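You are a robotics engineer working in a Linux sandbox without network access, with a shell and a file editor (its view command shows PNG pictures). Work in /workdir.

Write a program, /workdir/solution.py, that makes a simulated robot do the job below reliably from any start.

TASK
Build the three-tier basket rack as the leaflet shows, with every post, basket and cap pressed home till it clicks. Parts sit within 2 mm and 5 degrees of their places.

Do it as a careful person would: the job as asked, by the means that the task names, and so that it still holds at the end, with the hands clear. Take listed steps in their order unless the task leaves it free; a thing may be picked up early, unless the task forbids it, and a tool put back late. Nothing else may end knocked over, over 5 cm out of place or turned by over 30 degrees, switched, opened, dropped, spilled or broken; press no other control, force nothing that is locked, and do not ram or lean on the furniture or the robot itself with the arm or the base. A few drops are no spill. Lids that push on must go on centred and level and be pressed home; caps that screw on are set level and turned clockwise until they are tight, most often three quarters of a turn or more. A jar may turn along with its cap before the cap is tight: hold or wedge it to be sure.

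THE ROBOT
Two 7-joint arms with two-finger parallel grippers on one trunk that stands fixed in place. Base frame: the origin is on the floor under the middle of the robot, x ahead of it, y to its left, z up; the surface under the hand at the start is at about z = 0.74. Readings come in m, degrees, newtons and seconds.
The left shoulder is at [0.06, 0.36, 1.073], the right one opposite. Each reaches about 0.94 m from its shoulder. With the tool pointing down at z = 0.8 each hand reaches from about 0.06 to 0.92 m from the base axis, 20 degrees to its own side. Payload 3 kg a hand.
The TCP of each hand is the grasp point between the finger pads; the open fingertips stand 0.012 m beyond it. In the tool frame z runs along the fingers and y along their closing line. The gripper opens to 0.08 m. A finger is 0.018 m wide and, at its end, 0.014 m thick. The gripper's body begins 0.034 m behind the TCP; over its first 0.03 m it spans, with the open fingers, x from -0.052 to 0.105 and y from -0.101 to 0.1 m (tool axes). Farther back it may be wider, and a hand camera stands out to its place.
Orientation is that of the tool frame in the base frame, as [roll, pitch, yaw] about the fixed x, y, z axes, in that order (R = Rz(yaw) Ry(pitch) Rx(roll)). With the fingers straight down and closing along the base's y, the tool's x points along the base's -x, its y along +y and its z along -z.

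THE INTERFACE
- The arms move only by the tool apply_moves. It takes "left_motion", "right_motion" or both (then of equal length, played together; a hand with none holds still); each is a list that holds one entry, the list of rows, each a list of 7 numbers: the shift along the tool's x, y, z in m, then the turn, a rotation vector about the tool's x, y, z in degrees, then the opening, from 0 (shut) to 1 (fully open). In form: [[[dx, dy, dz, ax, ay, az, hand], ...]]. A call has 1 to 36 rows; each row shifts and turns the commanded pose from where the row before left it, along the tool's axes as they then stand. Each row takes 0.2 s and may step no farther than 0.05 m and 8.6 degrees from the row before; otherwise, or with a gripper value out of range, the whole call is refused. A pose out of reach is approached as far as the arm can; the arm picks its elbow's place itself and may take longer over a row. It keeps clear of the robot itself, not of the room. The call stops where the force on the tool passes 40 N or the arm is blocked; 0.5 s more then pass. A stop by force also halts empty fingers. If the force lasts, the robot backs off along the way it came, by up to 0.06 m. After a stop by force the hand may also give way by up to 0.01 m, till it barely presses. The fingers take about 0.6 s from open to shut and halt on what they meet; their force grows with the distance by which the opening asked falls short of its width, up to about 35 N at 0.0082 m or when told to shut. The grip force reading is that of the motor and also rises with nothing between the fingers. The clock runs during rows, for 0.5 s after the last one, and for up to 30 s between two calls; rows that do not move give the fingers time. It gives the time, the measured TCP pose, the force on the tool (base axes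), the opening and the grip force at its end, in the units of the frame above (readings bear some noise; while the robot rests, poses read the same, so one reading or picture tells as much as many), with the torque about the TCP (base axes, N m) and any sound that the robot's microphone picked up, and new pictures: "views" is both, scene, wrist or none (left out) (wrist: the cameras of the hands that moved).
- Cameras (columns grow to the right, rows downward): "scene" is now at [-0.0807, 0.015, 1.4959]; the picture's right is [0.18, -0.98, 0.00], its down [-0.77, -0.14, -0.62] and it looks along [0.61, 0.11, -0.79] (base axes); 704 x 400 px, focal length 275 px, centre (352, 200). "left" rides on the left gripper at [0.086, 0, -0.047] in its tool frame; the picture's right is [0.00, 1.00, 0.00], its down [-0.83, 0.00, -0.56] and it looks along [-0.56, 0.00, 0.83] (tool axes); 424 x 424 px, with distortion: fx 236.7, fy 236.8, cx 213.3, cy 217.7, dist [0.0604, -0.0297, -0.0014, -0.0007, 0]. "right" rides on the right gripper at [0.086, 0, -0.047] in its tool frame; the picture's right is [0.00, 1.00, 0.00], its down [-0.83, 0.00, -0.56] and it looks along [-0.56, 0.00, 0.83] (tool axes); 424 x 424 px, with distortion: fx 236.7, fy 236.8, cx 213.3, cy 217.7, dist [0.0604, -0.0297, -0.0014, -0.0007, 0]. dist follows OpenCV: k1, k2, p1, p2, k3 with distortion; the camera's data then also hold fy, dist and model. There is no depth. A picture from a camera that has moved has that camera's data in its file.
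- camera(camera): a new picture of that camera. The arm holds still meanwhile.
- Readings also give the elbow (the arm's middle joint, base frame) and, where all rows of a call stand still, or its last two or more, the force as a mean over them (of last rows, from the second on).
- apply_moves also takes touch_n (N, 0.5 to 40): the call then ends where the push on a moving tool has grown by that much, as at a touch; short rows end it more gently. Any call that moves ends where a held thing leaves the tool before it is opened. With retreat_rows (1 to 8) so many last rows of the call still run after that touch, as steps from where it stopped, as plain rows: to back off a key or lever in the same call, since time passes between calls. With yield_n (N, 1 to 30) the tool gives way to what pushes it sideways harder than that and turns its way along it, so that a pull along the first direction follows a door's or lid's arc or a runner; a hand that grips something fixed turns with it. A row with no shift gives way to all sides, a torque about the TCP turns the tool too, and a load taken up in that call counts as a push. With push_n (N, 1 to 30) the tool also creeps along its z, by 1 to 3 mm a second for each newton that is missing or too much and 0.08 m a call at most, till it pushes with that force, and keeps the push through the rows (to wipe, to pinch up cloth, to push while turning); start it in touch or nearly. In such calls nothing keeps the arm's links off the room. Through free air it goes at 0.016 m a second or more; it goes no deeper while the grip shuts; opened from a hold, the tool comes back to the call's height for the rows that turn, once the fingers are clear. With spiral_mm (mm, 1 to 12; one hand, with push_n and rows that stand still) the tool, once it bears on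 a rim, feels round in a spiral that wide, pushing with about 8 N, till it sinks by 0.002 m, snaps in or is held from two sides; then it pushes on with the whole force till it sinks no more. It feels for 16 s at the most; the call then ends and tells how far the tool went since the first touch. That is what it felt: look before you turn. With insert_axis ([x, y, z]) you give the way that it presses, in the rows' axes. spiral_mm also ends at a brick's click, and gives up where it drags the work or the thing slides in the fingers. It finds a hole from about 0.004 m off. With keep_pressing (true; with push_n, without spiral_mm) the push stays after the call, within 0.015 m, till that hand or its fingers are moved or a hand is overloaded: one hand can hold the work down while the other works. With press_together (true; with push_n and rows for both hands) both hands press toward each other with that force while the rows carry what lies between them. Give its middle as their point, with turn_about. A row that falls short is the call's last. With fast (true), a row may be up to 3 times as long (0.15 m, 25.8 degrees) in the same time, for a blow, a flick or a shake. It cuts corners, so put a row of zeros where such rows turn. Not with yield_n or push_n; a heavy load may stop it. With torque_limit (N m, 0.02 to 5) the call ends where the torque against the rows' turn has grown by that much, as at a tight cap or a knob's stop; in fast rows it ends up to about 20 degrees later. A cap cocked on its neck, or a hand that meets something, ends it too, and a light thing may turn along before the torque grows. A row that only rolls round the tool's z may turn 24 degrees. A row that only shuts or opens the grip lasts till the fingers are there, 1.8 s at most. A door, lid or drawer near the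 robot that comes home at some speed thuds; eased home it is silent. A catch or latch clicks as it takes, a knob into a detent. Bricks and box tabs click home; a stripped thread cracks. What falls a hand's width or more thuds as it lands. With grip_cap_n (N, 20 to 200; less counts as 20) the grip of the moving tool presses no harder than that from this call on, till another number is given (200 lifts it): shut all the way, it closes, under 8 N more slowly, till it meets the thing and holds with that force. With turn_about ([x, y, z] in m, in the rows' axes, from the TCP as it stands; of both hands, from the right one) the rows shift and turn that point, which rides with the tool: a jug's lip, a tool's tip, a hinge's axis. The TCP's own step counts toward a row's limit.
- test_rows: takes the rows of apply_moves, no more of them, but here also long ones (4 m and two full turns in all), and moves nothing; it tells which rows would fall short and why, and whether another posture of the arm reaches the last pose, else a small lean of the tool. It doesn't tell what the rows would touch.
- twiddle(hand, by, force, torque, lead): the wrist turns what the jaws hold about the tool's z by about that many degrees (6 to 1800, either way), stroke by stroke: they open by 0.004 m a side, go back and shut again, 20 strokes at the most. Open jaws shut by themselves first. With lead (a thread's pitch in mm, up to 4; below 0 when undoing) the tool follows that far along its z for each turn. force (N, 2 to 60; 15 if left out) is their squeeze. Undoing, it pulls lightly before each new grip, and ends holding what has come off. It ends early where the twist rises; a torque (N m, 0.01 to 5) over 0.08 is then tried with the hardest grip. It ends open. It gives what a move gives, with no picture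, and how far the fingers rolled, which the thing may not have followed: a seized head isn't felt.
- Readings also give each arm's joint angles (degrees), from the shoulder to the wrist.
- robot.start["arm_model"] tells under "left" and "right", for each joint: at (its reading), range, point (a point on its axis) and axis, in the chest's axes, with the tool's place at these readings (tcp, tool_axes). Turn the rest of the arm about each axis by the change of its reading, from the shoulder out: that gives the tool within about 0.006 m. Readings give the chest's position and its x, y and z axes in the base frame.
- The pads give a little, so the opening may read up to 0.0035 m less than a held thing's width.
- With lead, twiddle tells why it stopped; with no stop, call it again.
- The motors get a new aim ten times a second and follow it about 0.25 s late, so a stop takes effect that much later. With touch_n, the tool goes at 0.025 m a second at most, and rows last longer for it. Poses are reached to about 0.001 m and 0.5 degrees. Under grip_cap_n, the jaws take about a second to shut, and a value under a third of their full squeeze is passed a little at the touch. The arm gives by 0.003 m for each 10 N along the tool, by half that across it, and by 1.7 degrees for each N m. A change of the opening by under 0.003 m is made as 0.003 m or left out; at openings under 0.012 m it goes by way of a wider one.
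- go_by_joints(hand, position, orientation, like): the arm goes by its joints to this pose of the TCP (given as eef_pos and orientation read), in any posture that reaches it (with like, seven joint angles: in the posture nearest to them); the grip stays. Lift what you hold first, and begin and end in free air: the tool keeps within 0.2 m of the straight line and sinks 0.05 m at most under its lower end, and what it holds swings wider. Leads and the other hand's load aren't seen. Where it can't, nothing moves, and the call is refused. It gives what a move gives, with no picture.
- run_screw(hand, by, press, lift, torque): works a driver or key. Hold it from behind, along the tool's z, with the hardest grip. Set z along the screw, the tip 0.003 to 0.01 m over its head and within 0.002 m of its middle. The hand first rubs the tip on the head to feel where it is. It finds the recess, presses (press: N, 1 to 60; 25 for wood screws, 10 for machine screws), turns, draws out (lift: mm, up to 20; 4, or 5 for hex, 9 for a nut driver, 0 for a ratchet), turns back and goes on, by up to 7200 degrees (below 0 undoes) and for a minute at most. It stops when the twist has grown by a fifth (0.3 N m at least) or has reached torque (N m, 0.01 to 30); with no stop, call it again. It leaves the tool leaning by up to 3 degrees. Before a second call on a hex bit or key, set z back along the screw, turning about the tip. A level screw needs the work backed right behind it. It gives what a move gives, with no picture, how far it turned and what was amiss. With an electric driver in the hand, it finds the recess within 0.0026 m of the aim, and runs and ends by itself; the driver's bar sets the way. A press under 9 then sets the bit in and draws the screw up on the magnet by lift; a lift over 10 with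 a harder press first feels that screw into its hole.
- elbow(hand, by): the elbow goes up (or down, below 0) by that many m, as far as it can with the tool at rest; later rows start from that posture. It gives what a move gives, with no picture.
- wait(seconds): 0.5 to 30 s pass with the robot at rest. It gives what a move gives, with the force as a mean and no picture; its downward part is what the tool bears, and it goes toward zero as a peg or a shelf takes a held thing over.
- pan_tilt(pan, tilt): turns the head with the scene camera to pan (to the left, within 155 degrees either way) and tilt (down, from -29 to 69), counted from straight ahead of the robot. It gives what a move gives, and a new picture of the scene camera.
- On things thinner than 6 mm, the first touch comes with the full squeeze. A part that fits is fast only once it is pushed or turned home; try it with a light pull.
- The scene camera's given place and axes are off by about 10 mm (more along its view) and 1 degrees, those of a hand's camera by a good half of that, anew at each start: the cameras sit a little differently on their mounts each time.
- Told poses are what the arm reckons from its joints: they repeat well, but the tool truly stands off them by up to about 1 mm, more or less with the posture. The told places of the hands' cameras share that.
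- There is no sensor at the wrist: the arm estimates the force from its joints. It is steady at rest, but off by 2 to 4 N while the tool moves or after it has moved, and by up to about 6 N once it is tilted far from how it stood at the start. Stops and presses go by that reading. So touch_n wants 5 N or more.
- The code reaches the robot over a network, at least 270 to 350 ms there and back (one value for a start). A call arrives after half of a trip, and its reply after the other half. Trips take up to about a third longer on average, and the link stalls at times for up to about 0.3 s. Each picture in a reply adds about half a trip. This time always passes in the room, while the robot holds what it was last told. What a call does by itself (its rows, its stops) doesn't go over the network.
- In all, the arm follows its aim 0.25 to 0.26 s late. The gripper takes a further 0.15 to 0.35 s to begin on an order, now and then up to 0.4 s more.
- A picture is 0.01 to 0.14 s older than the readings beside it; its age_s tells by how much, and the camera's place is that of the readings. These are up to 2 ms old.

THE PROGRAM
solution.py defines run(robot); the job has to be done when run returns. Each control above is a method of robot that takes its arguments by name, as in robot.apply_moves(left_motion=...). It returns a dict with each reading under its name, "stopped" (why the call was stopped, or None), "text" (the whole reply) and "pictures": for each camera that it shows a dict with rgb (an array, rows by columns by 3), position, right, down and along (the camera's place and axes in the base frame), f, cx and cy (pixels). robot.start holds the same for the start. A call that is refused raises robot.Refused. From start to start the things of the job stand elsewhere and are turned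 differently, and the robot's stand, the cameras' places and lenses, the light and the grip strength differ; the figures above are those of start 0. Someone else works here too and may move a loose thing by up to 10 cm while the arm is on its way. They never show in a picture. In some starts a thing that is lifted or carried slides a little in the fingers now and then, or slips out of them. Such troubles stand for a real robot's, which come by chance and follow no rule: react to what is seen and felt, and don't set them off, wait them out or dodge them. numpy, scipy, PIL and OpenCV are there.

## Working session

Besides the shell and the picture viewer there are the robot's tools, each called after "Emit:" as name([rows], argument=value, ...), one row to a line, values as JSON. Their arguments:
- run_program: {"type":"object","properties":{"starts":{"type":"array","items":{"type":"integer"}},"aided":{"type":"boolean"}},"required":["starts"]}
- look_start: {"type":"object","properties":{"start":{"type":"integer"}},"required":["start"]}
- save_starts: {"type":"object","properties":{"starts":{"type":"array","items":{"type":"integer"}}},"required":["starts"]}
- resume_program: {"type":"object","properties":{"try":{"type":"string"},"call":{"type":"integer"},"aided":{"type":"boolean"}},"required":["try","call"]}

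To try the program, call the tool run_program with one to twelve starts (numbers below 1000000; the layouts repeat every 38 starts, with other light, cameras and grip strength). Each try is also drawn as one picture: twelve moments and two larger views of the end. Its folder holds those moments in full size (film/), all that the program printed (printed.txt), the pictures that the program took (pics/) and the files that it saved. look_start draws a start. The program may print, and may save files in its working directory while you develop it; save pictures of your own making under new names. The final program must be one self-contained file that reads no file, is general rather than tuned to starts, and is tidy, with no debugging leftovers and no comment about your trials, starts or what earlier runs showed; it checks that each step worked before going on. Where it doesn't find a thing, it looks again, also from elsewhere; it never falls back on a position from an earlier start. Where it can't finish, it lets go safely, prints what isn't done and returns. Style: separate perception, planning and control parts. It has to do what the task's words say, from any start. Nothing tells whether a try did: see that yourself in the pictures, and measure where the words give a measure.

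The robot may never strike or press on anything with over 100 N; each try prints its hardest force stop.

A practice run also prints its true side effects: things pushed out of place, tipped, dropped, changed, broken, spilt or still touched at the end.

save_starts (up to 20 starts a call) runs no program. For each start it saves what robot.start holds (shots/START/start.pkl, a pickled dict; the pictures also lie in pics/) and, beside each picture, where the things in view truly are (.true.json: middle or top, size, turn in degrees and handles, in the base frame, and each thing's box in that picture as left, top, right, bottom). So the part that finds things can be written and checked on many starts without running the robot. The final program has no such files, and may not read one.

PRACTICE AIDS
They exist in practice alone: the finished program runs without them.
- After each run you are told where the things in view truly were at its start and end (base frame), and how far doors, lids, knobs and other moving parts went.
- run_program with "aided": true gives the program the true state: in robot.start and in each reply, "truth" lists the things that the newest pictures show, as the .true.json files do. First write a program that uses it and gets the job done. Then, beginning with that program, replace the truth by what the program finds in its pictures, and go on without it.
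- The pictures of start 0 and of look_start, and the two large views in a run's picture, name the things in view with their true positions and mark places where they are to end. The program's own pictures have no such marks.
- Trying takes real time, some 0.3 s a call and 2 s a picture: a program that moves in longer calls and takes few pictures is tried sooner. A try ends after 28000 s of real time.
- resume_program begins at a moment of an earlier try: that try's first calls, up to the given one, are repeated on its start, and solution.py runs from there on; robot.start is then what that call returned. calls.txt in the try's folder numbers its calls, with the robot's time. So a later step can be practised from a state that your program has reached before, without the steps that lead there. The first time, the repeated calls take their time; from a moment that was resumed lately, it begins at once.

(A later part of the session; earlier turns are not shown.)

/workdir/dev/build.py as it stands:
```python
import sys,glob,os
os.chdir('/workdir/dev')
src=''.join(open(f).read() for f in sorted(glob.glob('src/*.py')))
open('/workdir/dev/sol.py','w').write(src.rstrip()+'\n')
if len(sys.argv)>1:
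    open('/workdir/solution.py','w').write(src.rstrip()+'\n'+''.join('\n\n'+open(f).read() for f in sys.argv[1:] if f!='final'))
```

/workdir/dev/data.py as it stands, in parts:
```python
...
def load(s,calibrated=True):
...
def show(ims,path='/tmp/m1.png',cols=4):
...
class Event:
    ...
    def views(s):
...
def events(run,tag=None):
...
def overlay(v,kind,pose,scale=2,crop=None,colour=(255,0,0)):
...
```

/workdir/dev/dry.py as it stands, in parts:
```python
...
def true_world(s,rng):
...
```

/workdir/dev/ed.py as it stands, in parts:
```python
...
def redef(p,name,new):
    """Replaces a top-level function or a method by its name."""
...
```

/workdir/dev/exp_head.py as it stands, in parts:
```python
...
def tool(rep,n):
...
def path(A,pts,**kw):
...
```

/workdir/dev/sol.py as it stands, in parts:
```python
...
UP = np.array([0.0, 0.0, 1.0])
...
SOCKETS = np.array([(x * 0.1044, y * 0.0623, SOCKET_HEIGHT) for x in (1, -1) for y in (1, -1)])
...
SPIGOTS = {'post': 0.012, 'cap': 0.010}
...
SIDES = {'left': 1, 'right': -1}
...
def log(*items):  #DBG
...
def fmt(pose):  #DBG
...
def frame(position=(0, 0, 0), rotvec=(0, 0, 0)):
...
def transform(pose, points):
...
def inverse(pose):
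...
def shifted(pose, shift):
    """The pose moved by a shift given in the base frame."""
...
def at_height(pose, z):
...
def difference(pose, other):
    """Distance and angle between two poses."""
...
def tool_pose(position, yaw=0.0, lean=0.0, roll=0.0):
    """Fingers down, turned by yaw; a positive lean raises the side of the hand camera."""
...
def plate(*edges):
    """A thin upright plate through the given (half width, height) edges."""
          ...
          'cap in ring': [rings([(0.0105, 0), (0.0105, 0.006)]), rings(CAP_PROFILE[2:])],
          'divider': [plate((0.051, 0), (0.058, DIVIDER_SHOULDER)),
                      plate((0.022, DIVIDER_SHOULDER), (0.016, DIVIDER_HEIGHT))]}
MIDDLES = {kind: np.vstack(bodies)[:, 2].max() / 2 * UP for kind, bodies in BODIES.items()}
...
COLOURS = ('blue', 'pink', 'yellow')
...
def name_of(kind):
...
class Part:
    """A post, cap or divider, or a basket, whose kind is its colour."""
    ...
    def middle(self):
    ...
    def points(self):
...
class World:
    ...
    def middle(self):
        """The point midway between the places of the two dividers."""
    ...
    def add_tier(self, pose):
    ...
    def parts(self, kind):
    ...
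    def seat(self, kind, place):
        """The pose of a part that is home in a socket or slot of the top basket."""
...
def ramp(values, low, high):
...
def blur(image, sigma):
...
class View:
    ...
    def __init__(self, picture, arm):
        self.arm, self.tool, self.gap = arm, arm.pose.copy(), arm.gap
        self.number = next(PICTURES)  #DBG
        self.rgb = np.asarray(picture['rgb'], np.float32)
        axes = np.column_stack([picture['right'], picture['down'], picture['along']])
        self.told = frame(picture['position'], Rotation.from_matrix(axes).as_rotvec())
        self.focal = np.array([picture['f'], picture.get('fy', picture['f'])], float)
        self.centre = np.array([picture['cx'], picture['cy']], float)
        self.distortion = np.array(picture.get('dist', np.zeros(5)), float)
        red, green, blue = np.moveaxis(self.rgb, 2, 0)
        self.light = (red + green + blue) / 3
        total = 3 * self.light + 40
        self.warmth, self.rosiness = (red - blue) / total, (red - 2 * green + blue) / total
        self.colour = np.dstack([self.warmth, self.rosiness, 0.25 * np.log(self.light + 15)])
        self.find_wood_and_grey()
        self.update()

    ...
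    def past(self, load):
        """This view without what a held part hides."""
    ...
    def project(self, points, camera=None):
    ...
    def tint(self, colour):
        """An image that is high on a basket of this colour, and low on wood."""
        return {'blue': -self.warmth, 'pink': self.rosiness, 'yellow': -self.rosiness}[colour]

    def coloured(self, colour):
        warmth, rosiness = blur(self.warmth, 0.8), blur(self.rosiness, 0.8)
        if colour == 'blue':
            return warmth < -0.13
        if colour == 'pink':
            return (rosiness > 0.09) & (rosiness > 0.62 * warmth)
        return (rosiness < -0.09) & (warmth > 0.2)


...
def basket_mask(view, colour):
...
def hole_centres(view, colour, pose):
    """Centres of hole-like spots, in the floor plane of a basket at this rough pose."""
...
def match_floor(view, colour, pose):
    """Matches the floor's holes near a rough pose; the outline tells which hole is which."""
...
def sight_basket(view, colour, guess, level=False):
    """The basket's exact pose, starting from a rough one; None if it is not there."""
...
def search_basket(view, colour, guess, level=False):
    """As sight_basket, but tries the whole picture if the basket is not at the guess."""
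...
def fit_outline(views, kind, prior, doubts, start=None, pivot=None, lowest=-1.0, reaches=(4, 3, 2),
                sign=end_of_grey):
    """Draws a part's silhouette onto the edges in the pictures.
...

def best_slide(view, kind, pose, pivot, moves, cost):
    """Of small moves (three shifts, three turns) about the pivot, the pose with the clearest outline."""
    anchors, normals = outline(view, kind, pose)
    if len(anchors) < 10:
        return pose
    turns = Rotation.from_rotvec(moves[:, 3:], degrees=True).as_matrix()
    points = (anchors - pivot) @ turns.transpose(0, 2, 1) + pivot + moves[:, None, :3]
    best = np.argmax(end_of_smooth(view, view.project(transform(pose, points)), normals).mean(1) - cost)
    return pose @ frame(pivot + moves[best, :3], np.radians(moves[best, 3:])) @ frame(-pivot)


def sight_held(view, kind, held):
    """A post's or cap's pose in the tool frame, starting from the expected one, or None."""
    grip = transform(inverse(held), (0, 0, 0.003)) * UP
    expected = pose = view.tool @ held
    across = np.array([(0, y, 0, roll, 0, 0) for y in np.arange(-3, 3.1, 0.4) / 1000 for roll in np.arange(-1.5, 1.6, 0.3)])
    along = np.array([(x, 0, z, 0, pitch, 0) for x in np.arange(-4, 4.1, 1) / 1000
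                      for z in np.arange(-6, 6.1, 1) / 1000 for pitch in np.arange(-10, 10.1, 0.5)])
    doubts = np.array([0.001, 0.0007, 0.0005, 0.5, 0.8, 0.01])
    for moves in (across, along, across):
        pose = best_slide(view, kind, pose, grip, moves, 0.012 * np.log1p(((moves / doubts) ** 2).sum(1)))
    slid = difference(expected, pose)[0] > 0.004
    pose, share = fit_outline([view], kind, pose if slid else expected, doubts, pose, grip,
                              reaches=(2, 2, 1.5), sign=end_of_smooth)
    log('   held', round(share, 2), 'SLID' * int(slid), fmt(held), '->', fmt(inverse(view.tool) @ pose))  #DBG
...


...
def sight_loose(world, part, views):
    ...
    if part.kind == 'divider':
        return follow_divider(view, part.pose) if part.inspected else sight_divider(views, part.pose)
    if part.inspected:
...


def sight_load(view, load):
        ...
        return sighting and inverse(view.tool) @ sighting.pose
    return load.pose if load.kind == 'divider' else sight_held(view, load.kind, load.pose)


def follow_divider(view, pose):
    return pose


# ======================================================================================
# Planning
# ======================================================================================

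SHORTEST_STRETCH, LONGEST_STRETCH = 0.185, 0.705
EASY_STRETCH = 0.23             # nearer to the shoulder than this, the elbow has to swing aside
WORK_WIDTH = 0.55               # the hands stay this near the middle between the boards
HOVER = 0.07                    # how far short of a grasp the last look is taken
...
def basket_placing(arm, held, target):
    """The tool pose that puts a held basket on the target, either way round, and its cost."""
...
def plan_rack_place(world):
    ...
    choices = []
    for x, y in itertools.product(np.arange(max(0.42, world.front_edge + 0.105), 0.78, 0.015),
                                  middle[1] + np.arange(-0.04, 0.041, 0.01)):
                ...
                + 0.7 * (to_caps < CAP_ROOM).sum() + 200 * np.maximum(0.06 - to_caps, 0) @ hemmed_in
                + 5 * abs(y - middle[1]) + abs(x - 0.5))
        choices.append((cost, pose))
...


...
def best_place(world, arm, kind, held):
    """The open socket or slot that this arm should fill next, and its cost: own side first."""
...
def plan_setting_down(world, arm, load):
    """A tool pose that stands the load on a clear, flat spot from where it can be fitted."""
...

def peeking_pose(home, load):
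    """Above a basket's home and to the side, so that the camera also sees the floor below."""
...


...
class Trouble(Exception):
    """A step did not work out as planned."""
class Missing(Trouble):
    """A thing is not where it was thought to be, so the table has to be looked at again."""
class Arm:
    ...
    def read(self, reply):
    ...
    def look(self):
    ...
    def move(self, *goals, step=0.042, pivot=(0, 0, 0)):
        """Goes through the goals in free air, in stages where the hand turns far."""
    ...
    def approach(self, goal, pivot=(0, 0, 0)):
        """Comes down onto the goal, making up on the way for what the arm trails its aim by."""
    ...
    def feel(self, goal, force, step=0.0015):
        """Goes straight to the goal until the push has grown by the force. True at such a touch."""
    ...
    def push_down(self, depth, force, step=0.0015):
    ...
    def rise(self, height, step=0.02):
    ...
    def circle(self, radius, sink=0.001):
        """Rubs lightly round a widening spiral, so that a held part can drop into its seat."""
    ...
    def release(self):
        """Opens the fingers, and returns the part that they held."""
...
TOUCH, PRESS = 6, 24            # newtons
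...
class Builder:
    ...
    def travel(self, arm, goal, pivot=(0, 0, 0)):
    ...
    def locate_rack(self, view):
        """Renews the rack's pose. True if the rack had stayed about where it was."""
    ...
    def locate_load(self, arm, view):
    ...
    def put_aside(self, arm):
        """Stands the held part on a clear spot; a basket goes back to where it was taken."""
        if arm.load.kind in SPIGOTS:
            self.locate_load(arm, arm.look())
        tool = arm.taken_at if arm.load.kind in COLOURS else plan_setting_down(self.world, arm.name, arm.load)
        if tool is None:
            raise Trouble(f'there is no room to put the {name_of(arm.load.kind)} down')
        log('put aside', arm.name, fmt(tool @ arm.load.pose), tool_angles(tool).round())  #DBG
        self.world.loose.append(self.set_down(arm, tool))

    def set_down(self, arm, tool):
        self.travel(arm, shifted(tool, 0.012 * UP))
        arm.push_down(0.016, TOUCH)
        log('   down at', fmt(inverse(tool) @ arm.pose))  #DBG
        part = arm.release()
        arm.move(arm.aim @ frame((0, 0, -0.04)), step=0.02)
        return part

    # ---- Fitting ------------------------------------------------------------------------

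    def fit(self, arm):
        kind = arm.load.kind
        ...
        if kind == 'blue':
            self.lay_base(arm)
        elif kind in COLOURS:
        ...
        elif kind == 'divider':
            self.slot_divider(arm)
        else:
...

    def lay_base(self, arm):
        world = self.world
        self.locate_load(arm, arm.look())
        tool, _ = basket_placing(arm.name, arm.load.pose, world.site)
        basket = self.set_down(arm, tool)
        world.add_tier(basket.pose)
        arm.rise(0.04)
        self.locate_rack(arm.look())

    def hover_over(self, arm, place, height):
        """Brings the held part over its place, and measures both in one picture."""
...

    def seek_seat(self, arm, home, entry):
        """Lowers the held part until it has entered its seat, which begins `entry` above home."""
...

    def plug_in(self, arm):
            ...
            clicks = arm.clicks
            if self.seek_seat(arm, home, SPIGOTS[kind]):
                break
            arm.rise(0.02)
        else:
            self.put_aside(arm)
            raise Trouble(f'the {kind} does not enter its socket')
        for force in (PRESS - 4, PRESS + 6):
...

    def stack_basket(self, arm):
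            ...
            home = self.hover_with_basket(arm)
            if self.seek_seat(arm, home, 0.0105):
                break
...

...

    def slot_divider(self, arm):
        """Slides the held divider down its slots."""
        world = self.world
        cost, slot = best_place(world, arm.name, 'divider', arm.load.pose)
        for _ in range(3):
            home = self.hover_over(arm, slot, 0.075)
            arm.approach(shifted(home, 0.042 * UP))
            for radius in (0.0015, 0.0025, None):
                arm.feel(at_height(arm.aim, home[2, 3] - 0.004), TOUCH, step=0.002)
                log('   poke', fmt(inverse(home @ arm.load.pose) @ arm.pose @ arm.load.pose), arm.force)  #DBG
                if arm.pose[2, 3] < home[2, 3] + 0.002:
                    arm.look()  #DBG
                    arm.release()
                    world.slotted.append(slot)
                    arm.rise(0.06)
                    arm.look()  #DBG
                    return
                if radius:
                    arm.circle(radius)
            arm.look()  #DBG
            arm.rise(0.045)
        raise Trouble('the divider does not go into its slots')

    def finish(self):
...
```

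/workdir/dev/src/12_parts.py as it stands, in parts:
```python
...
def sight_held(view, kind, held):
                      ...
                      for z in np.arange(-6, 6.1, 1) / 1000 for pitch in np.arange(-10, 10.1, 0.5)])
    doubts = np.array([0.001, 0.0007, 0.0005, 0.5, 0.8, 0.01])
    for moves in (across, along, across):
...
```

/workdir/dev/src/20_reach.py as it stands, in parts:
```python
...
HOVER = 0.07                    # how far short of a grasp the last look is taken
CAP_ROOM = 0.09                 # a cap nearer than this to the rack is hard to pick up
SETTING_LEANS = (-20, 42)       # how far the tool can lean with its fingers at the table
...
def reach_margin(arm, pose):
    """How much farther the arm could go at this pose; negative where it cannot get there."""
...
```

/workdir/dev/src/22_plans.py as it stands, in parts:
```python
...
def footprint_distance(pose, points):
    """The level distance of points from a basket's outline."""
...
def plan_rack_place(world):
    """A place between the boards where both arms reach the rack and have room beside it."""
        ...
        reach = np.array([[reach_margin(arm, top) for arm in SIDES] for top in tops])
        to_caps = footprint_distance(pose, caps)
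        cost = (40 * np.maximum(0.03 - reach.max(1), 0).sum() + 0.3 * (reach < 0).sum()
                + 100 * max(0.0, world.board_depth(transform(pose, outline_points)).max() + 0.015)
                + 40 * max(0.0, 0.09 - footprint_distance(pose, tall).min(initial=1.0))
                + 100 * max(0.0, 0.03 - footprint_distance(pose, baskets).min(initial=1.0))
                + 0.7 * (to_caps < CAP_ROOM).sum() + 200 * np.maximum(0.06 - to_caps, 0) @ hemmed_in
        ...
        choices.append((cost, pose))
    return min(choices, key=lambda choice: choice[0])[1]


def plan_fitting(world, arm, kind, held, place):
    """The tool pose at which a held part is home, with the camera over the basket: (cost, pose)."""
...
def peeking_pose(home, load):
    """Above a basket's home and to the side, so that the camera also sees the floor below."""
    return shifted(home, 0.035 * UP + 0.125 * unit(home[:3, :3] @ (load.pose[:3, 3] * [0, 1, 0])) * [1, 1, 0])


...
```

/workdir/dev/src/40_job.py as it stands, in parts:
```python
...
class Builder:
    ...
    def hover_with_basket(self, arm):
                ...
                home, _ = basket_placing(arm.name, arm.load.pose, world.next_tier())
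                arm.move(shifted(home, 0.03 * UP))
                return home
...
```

View /tmp/m1.png

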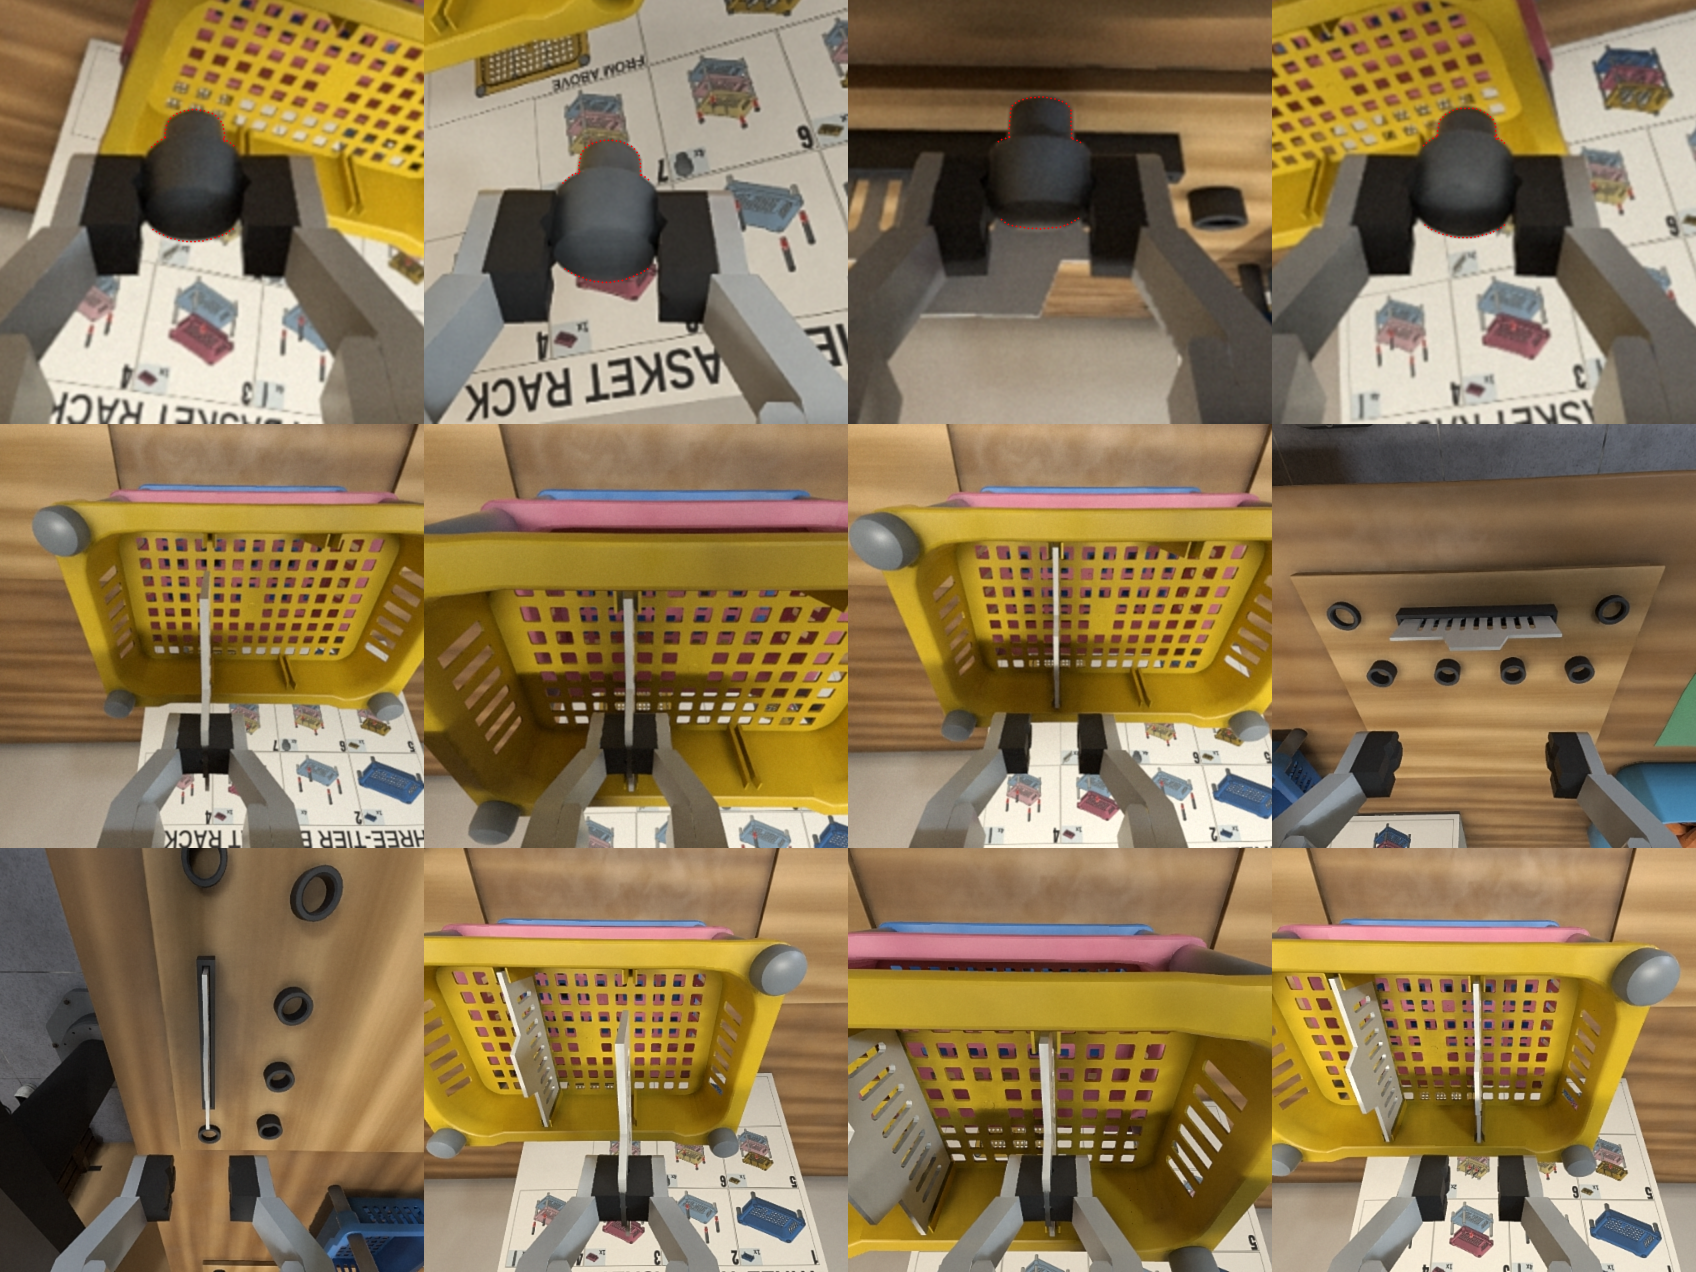

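```bash
cd /workdir/dev; ./pe <<'EOF'
sub('22_plans.py',"+ 100 * max(0.0, 0.03 - footprint_distance(pose, baskets).min(initial=1.0))","+ 100 * max(0.0, 0.03 - to_baskets) + 100 * (to_baskets < 0.012)")
sub('22_plans.py',"        to_caps = footprint_distance(pose, caps)\n","        to_caps, to_baskets = footprint_distance(pose, caps), footprint_distance(pose, baskets).min(initial=1.0)\n")
sub('22_plans.py',"    return min(choices, key=lambda choice: choice[0])[1]\n\n\ndef plan_fitting","    log('site cost', min(choice[0] for choice in choices))  #DBG\n    return min(choices, key=lambda choice: choice[0])[1]\n\n\ndef plan_fitting")
sub('22_plans.py',"shifted(home, 0.035 * UP + 0.125","shifted(home, PEEK_HEIGHT * UP + 0.125")
sub('20_reach.py',"CAP_ROOM = ","PEEK_HEIGHT = 0.05              # at this height over its home a basket's floor clears the posts\nCAP_ROOM = ")
sub('40_job.py',"arm.move(shifted(home, 0.03 * UP))","arm.move(shifted(home, PEEK_HEIGHT * UP))")
sub('12_parts.py',"doubts = np.array([0.001, 0.0007, 0.0005, 0.5, 0.8, 0.01])","doubts = np.array([0.001, 0.0012, 0.0005, 0.5, 0.8, 0.01])")
EOF
cat > /tmp/t.py <<'EOF'
from dry import *
L=[]; sol.log=lambda *a:L.append(a)
def f(s):
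    w=true_world(s,np.random.default_rng(s)); p=plan_rack_place(w)
    b=np.vstack([q.points() for q in w.parts('pink')+w.parts('yellow')]); t=np.vstack([q.points() for q in w.parts('post')+w.parts('divider')])
    reach=np.array([[reach_margin(a,tool_pose(k+.28*UP)) for a in SIDES] for k in transform(p,SOCKETS)])
    return '%d c%.1f x%.0f dx%.0f dy%.0f b%.0f t%.0f r%.0f'%(s,L[-1][1],p[0,3]*1e3,(p[0,3]-w.middle[0])*1e3,(p[1,3]-w.middle[1])*1e3,footprint_distance(p,b).min()*1e3,footprint_distance(p,t).min()*1e3,reach.max(1).min()*1e3)
print(' | '.join(Pool(2).map(f,range(38))))
EOF
./py -W ignore /tmp/t.py
```

```text
0 c0.6 x642 dx200 dy-20 b29 t92 r33 | 1 c0.7 x646 dx215 dy0 b30 t115 r61 | 2 c0.4 x586 dx155 dy0 b63 t93 r89 | 3 c0.4 x626 dx185 dy0 b78 t99 r39 | 4 c103.0 x495 dx163 dy0 b0 t96 r167 | 5 c0.7 x533 dx5 dy0 b111 t96 r138 | 6 c0.7 x637 dx155 dy-10 b77 t84 r46 | 7 c2.1 x602 dx5 dy30 b69 t69 r68 | 8 c1.2 x642 dx155 dy-10 b31 t93 r41 | 9 c1.7 x685 dx155 dy0 b52 t93 r27 | 10 c0.8 x657 dx170 dy0 b58 t103 r50 | 11 c0.4 x600 dx209 dy0 b63 t106 r99 | 12 c0.5 x631 dx185 dy0 b75 t88 r53 | 13 c0.7 x505 dx5 dy0 b72 t94 r158 | 14 c1.4 x686 dx200 dy-40 b31 t91 r20 | 15 c1.1 x588 dx50 dy0 b96 t99 r93 | 16 c0.3 x540 dx155 dy0 b64 t100 r107 | 17 c0.8 x672 dx185 dy0 b42 t110 r35 | 18 c1.1 x677 dx200 dy20 b31 t88 r27 | 19 c5.4 x544 dx5 dy0 b132 t91 r128 | 20 c1.7 x594 dx5 dy0 b108 t84 r107 | 21 c0.4 x584 dx140 dy0 b33 t100 r100 | 22 c1.2 x681 dx140 dy-10 b78 t89 r20 | 23 c2.1 x648 dx5 dy0 b84 t92 r44 | 24 c0.5 x610 dx185 dy-10 b30 t91 r69 | 25 c0.8 x555 dx5 dy0 b134 t93 r119 | 26 c1.4 x635 dx110 dy0 b78 t91 r69 | 27 c1.4 x532 dx5 dy0 b113 t100 r142 | 28 c0.6 x626 dx140 dy0 b66 t85 r62 | 29 c0.5 x628 dx200 dy-20 b33 t92 r49 | 30 c1.7 x642 dx5 dy-10 b92 t84 r62 | 31 c1.5 x680 dx140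 dy10 b78 t77 r26 | 32 c1.9 x548 dx5 dy-20 b102 t82 r133 | 33 c0.8 x578 dx95 dy0 b33 t90 r115 | 34 c2.5 x642 dx5 dy0 b56 t96 r40 | 35 c0.4 x627 dx140 dy0 b39 t95 r51 | 36 c0.7 x506 dx20 dy0 b160 t95 r179 | 37 c2.1 x644 dx5 dy0 b58 t99 r60
```

```bash
cd /workdir/dev; ./pe <<'EOF'
sub('22_plans.py',"np.arange(max(0.42, world.front_edge + 0.105), 0.78, 0.015)","np.arange(max(0.35, world.front_edge + 0.105), 0.78, 0.015)")
sub('22_plans.py',"+ 5 * abs(y - middle[1]) + abs(x - 0.5))","+ 5 * abs(y - middle[1]) + abs(x - 0.5) + 20 * max(0.0, 0.42 - x))")
EOF
sed -i 's/range(38)/[4,16]/' /tmp/t.py; ./py -W ignore /tmp/t.py
cat > /tmp/t.py <<'EOF'
from data import *
import sol; L=[]; sol.log=lambda *a:L.append(a)
ims=[]
for e in events('023_start1','load'):
    if e.part.kind=='yellow' and len(ims)<4:
        v=e.views[0]; p=v.tool@e.part.pose; m=match_floor(v,'yellow',p); print(round(e.clock),len(hole_centres(v,'yellow',p)),m and len(m.holes))
        im=overlay(v,'yellow',p,1)
        for q in v.project(transform(p,np.pad(hole_centres(v,'yellow',p),((0,0),(0,1))))): cv2.circle(im,tuple(q.round().astype(int)),2,(0,255,255),-1)
        ims+= [im,basket_mask(v,'yellow')*255]
for e in events('023_start0','load'):
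    if e.part.kind=='divider':
        v=e.views[0]; p=sight_held(v,'divider',e.part.pose); print(L[-1])
        ims.append(overlay(v,'divider',v.tool@(p if p is not None else e.part.pose),3)[100*3:100*3+848:2,70*3:70*3+848:2])
        ims.append(overlay(v,'divider',v.tool@(p if p is not None else e.part.pose),3)[120*3:120*3+424,140*3:140*3+424])
show(ims,cols=4)
EOF
./py -W ignore /tmp/t.py
```

```text
4 c3.6 x365 dx33 dy0 b27 t92 r125 | 16 c0.3 x541 dx155 dy0 b64 t100 r107
647 31 None
675 32 None
('   held', 0.98, '', '(1.2 -0.3 45.9 | 179.8 -0.3 -179.9)', '->', '(1.3 -0.5 45.9 | -179.8 -0.5 -179.9)')
('   held', 1.0, '', '(-0.6 0.1 45.9 | -179.9 -0.2 0.1)', '->', '(0.3 -0.5 45.9 | 179.7 0.2 0.1)')
```

View /tmp/m1.png

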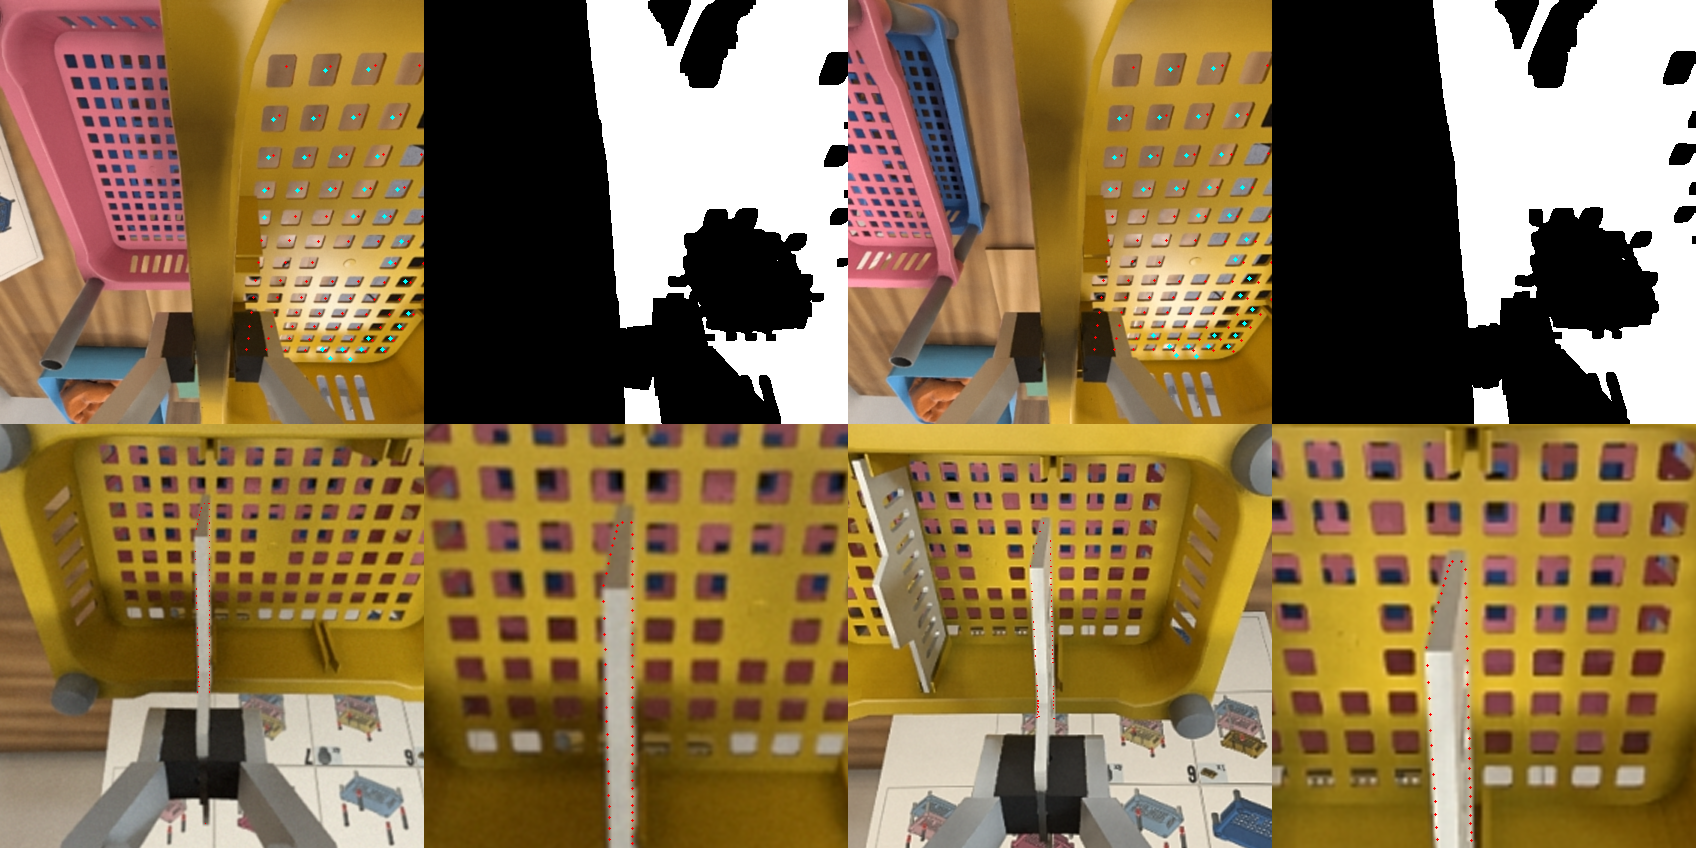

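```bash
cd /workdir/dev; cat > bask.py <<'EOF'
"""Regression over logged basket sightings."""
from data import *
import sol; sol.log=lambda *a:None
from multiprocessing import Pool
def one(run):
    out=[]; load=None; n=0; counts=[]
    for e in events(run):
        if e.tag=='load': load=(e.raw[0][0],Part(e.part.kind,e.result if e.result is not None else e.part.pose))
        if e.tag=='rack':
            v=e.views[0]
            if load and load[0]==e.raw[0][0]: v=v.past(load[1])
            g=search_basket(v,COLOURS[e.tiers-1],e.before,level=True); p=g and g.pose
        elif e.tag=='load' and e.part.kind in COLOURS:
            v=e.views[0]; g=sight_basket(v,e.part.kind,v.tool@e.part.pose); p=g and inverse(v.tool)@g.pose
        elif e.tag=='locate' and e.part.kind in COLOURS: g=search_basket(e.views[0],e.part.kind,e.part.pose); p=g and g.pose
        else: continue
        n+=1; counts.append(len(g.holes) if g else 0)
        if p is None or e.result is None: out.append('%d %s %s->%s'%(e.clock,e.tag,e.result is not None,g and len(g.holes)))
        elif difference(p,e.result)[0]>.0008: out.append('%d %s d%.1f n%d'%(e.clock,e.tag,difference(p,e.result)[0]*1e3,len(g.holes)))
    return '%s n=%d holes %.1f %s'%(run,n,np.mean(counts),' | '.join(out))
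if __name__=='__main__':
    for r in Pool(2).imap(one,[os.path.basename(d) for a in sys.argv[1:] for d in sorted(glob.glob('/workdir/runs/'+a+'*'))]): print(r)
EOF
./py -W ignore bask.py 023; ./pe <<'EOF'
sub('10_view.py',"""        return {'blue': -self.warmth, 'pink': self.rosiness, 'yellow': -self.rosiness}[colour]
""","""        return {'blue': -self.warmth, 'pink': self.rosiness, 'yellow': -self.rosiness}[colour] / self.unglared
""")
sub('10_view.py',"warmth, rosiness = blur(self.warmth, 0.8), blur(self.rosiness, 0.8)","warmth, rosiness = blur(self.warmth / self.unglared, 0.8), blur(self.rosiness / self.unglared, 0.8)")
sub('10_view.py',"""        self.colour = np""","""        self.unglared = 1 - 0.65 * ramp(self.light, 165, 235)
        self.colour = np""")
sub('04_shapes.py',"plate((0.051, 0), (0.058","plate((0.0525, 0), (0.058")
EOF
./py -W ignore bask.py 023
```

```text
023_start0 n=28 holes 71.8 
023_start1 n=33 holes 63.8 646 load False->None | 675 load False->None | 685 rack False->None
023_start23 n=18 holes 54.8 340 rack False->None | 344 rack False->None | 348 rack False->None
023_start4 n=10 holes 66.1 
023_start0 n=28 holes 72.9 
023_start1 n=33 holes 66.5 646 load False->33 | 675 load False->34 | 685 rack False->17
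023_start23 n=18 holes 55.1 340 rack False->None | 344 rack False->None | 348 rack False->None
023_start4 n=10 holes 80.9 152 rack d10.6 n83 | 171 rack d10.0 n84 | 190 rack d19.0 n81 | 193 rack d4.6 n77 | 213 rack d16.8 n78 | 215 rack d9.1 n76
```

```bash
cd /workdir/dev; ./pe <<'EOF'
redef('13_survey.py','follow_divider','')
sub('13_survey.py',"return follow_divider(view, part.pose) if part.inspected else","return follow_divider(view, part.pose) if part.inspected else")
sub('13_survey.py',"    return load.pose if load.kind == 'divider' else sight_held(view, load.kind, load.pose)","    return sight_held(view, load.kind, load.pose)")
sub('12_parts.py',"def best_slide(",'''def follow_divider(view, pose):
    """The pose of a divider that is seen edge on, after a small shift across it, or None."""
    moves = np.array([(0, y, 0, 0, 0, yaw) for y in np.arange(-6, 6.1, 0.5) / 1000 for yaw in np.arange(-3, 3.1, 0.5)])
    start = best_slide(view, 'divider', pose, MIDDLES['divider'], moves, 20 * np.abs(moves[:, 1]))
    pose, share = fit_outline([view], 'divider', start, (0.0002, 0.001, 0.0002, 0.3, 0.1, 1), lowest=0.018,
                              reaches=(2, 2), sign=end_of_smooth)
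    log('   follow', round(share, 2), fmt(pose))  #DBG
    return pose if share > 0.5 else None


def best_slide(''')
redef('40_job.py','lay_base','''
    def lay_base(self, arm):
        world = self.world
        self.locate_load(arm, arm.look())
        basket = self.set_down(arm, basket_placing(arm.name, arm.load.pose, world.site)[0])
        world.add_tier(basket.pose)
        arm.rise(0.04)
        self.locate_rack(arm.look())
''')
redef('40_job.py','set_down','''
    def set_down(self, arm, tool):
        self.travel(arm, shifted(tool, 0.012 * UP))
        arm.push_down(0.018, TOUCH)
        log('   down at', fmt(inverse(tool) @ arm.pose))  #DBG
        if arm.pose[2, 3] > tool[2, 3] + 0.007 and tool is not arm.taken_at:
            raise Missing(f'something lies where the {name_of(arm.load.kind)} was to stand')
        part = arm.release()
        arm.move(arm.aim @ frame((0, 0, -0.04)), step=0.02)
        return part
''')
sub('40_job.py',"""        tool = arm.taken_at if arm.load.kind in COLOURS else plan_setting_down(self.world, arm.name, arm.load)
""","""        tool = plan_setting_down(self.world, arm.name, arm.load) if arm.load.kind in SPIGOTS else arm.taken_at
""")
sub('40_job.py',"a basket goes back to where it was taken.","a basket or divider goes back where it was.")
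redef('40_job.py','seek_seat','''
    def seek_seat(self, arm, home, start, seated):
        """Lowers the held part from the height `start` over its home. True if it got below `seated`."""
        arm.approach(shifted(home, start * UP))
        for radius in (0.0018, 0.0028, None):
            arm.feel(at_height(arm.aim, home[2, 3] - 0.004), TOUCH, step=0.002)
            log('   poke', fmt(inverse(home @ arm.load.pose) @ arm.pose @ arm.load.pose), arm.force)  #DBG
            if arm.pose[2, 3] < home[2, 3] + seated:
                return True
            if radius:
                arm.circle(radius)
        return False
''')
sub('40_job.py',"self.seek_seat(arm, home, SPIGOTS[kind])","self.seek_seat(arm, home, SPIGOTS[kind] + 0.004, SPIGOTS[kind] - 0.004)")
sub('40_job.py',"self.seek_seat(arm, home, 0.0105)","self.seek_seat(arm, home, 0.0145, 0.0065)")
sub('40_job.py',"""                break
            arm.rise(0.02)
        else:
            raise Trouble(f'the {name_of(arm.load.kind)} does not go onto""","""                break
            arm.move(at_height(arm.aim, home[2, 3] + PEEK_HEIGHT))
        else:
            raise Trouble(f'the {name_of(arm.load.kind)} does not go onto""")
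redef('40_job.py','slot_divider','''
    def slot_divider(self, arm):
        """Slides the held divider down its slots."""
        world = self.world
        cost, slot = best_place(world, arm.name, 'divider', arm.load.pose)
        if not np.isfinite(cost):
            return self.put_aside(arm)
        for _ in range(3):
            home = self.hover_over(arm, slot, 0.075)
            if self.seek_seat(arm, home, 0.042, 0.003):
                view = arm.look()
                self.locate_load(arm, view)
                self.locate_rack(view.past(arm.load))
                log('   in slot', fmt(inverse(world.seat('divider', slot)) @ arm.pose @ arm.load.pose))  #DBG
                if off_slot(world, slot, arm.pose @ arm.load.pose) < 0.0022:
                    break
            arm.move(at_height(arm.aim, home[2, 3] + 0.06), step=0.02)
        else:
            raise Trouble('the divider does not go into its slots')
        arm.release()
        world.slotted.append(slot)
        arm.rise(0.06)
''')
sub('22_plans.py',"def peeking_pose(",'''def off_slot(world, slot, pose):
    """How far to the side of its slots the worse end of a divider is."""
    ends = transform(inverse(world.seat('divider', slot)) @ pose, [(0.055, 0, 0.025), (-0.055, 0, 0.025)])
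    return np.abs(ends[:, 1]).max()


def peeking_pose(''')
sub('12_parts.py',"    doubts = np.array([0.001, 0.0012, 0.0005, 0.5, 0.8, 0.01])","    doubts = np.array([0.001, 0.0012, 0.0005, 0.5, 0.8, 0.4 if kind == 'divider' else 0.01])")
sub('12_parts.py',"A post's or cap's pose in the tool frame, starting","A post's, cap's or divider's pose in the tool frame, starting")
sub('12_parts.py',"    grip = transform(inverse(held), (0, 0, 0.003)) * UP\n","    grip = transform(inverse(held), (0, 0, 0.003)) * UP\n")
EOF
cat > /tmp/t.py <<'EOF'
from data import *
import sol; L=[]; sol.log=lambda *a:L.append(a)
for e in events('023_start0','locate'):
    if e.part.kind=='divider' and e.part.inspected:
        for dy in (0,.003):
            p=follow_divider(e.views[0],e.part.pose@frame((0,dy,0))); print(L[-1],fmt(e.part.pose))
EOF
./py -W ignore /tmp/t.py; grep -n "pose @ frame(pivot" src/12_parts.py
```

```text
('   follow', 0.98, '(447.2 -201.8 749.0 | -0.3 0.1 88.6)') (447.6 -201.8 749.0 | -0.3 0.1 88.5)
('   follow', 0.99, '(445.4 -201.7 749.0 | -0.2 0.1 88.6)') (447.6 -201.8 749.0 | -0.3 0.1 88.5)
('   follow', 1.0, '(436.3 405.1 749.0 | 0.3 0.0 89.7)') (436.6 405.1 749.0 | 0.3 0.0 89.6)
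('   follow', 1.0, '(436.3 405.1 749.0 | 0.3 0.0 89.7)') (436.6 405.1 749.0 | 0.3 0.0 89.6)
193:    return pose @ frame(pivot + moves[best, :3], np.radians(moves[best, 3:])) @ frame(-pivot)
```

```bash
cd /workdir/dev; ./py -W ignore dry.py 4 11; python3 build.py final; cat > rep.py <<'EOF'
"""Compact report of runs."""
import sys,glob,re,os
for a in sys.argv[1:]:
  for d in sorted(glob.glob('/workdir/runs/'+a+'*')):
    L=open(d+'/log.txt').read().splitlines(); seq=''; kind=''
    for l in L:
        w=l.split()
        if len(w)<2: continue
        if w[1]=='fit': seq+=' '+w[2][0].upper() if w[2] in('blue','pink','yellow') else ' '+w[2][0]
        if w[1]=='poke': seq+='.'
        if w[1]=='heard': seq+='!' if 'snap' in l else '<%s@%s>'%(w[2],w[0])
        if w[1]=='put': seq+=' ~'
        if w[1]=='hand': seq+=' H'
        if w[1]=='survey': seq+=' S%s'%''.join(re.findall(r': (\d+)',l))
        if w[1]=='TROUBLE': seq+=' [T%s]'%w[0]
        if w[1]=='STOP': seq+=' [STOP%s]'%w[0]
        if 'SLID' in l: seq+='(slid%s)'%w[0]
        if 'load not seen' in l: seq+='(ns%s)'%w[0]
        if w[1]=='untwist': seq+=' U'
    print(os.path.basename(d),L[-1].split()[0],seq)
EOF
python3 rep.py 023
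```

```text
4 left 0 sim 640 aside 5 ho 0 reach -0.018 left t=91 blue []
11 left 0 sim 655 aside 5 ho 0 room -0.000 left t=462 cap []
023_start0 848  S842111 B p.! p.! p.! p.! P.! p(ns325)..! p.! p(ns393)..! p(ns430).! Y...! c(ns532).! H ~ c(ns638).! c.! ~ c.! d. d.
023_start1 2079  S842111 B p(ns150).! p..! ~ p..! p..! P..! p......... ~ [T483] p...! p..! p(ns590).! p(ns617).! Y(ns647)...(ns675) [T686] Y..! c(ns749)..! c(ns796).! c ~ c ~ c ~ c ~ c ~ c ~ c ~ c ~ c ~ c ~ c ~ c ~ c ~ c ~ c ~ c ~ c ~ c ~ c ~ c ~ c ~ c ~ c ~ c ~ c ~ c ~ c ~ c ~ c ~ c ~ c ~ c ~ c ~ c ~ c ~ c ~ c ~ c ~
023_start23 366  S842111 ~ B p.! p.! p..! p..! P [T337]<thud,@339> P<thud@341> [T341] P [T345] P [T349] ~
023_start4 241  S842111 B p. [T168] p. [T188] p. [T210] p. [T232] ~
```

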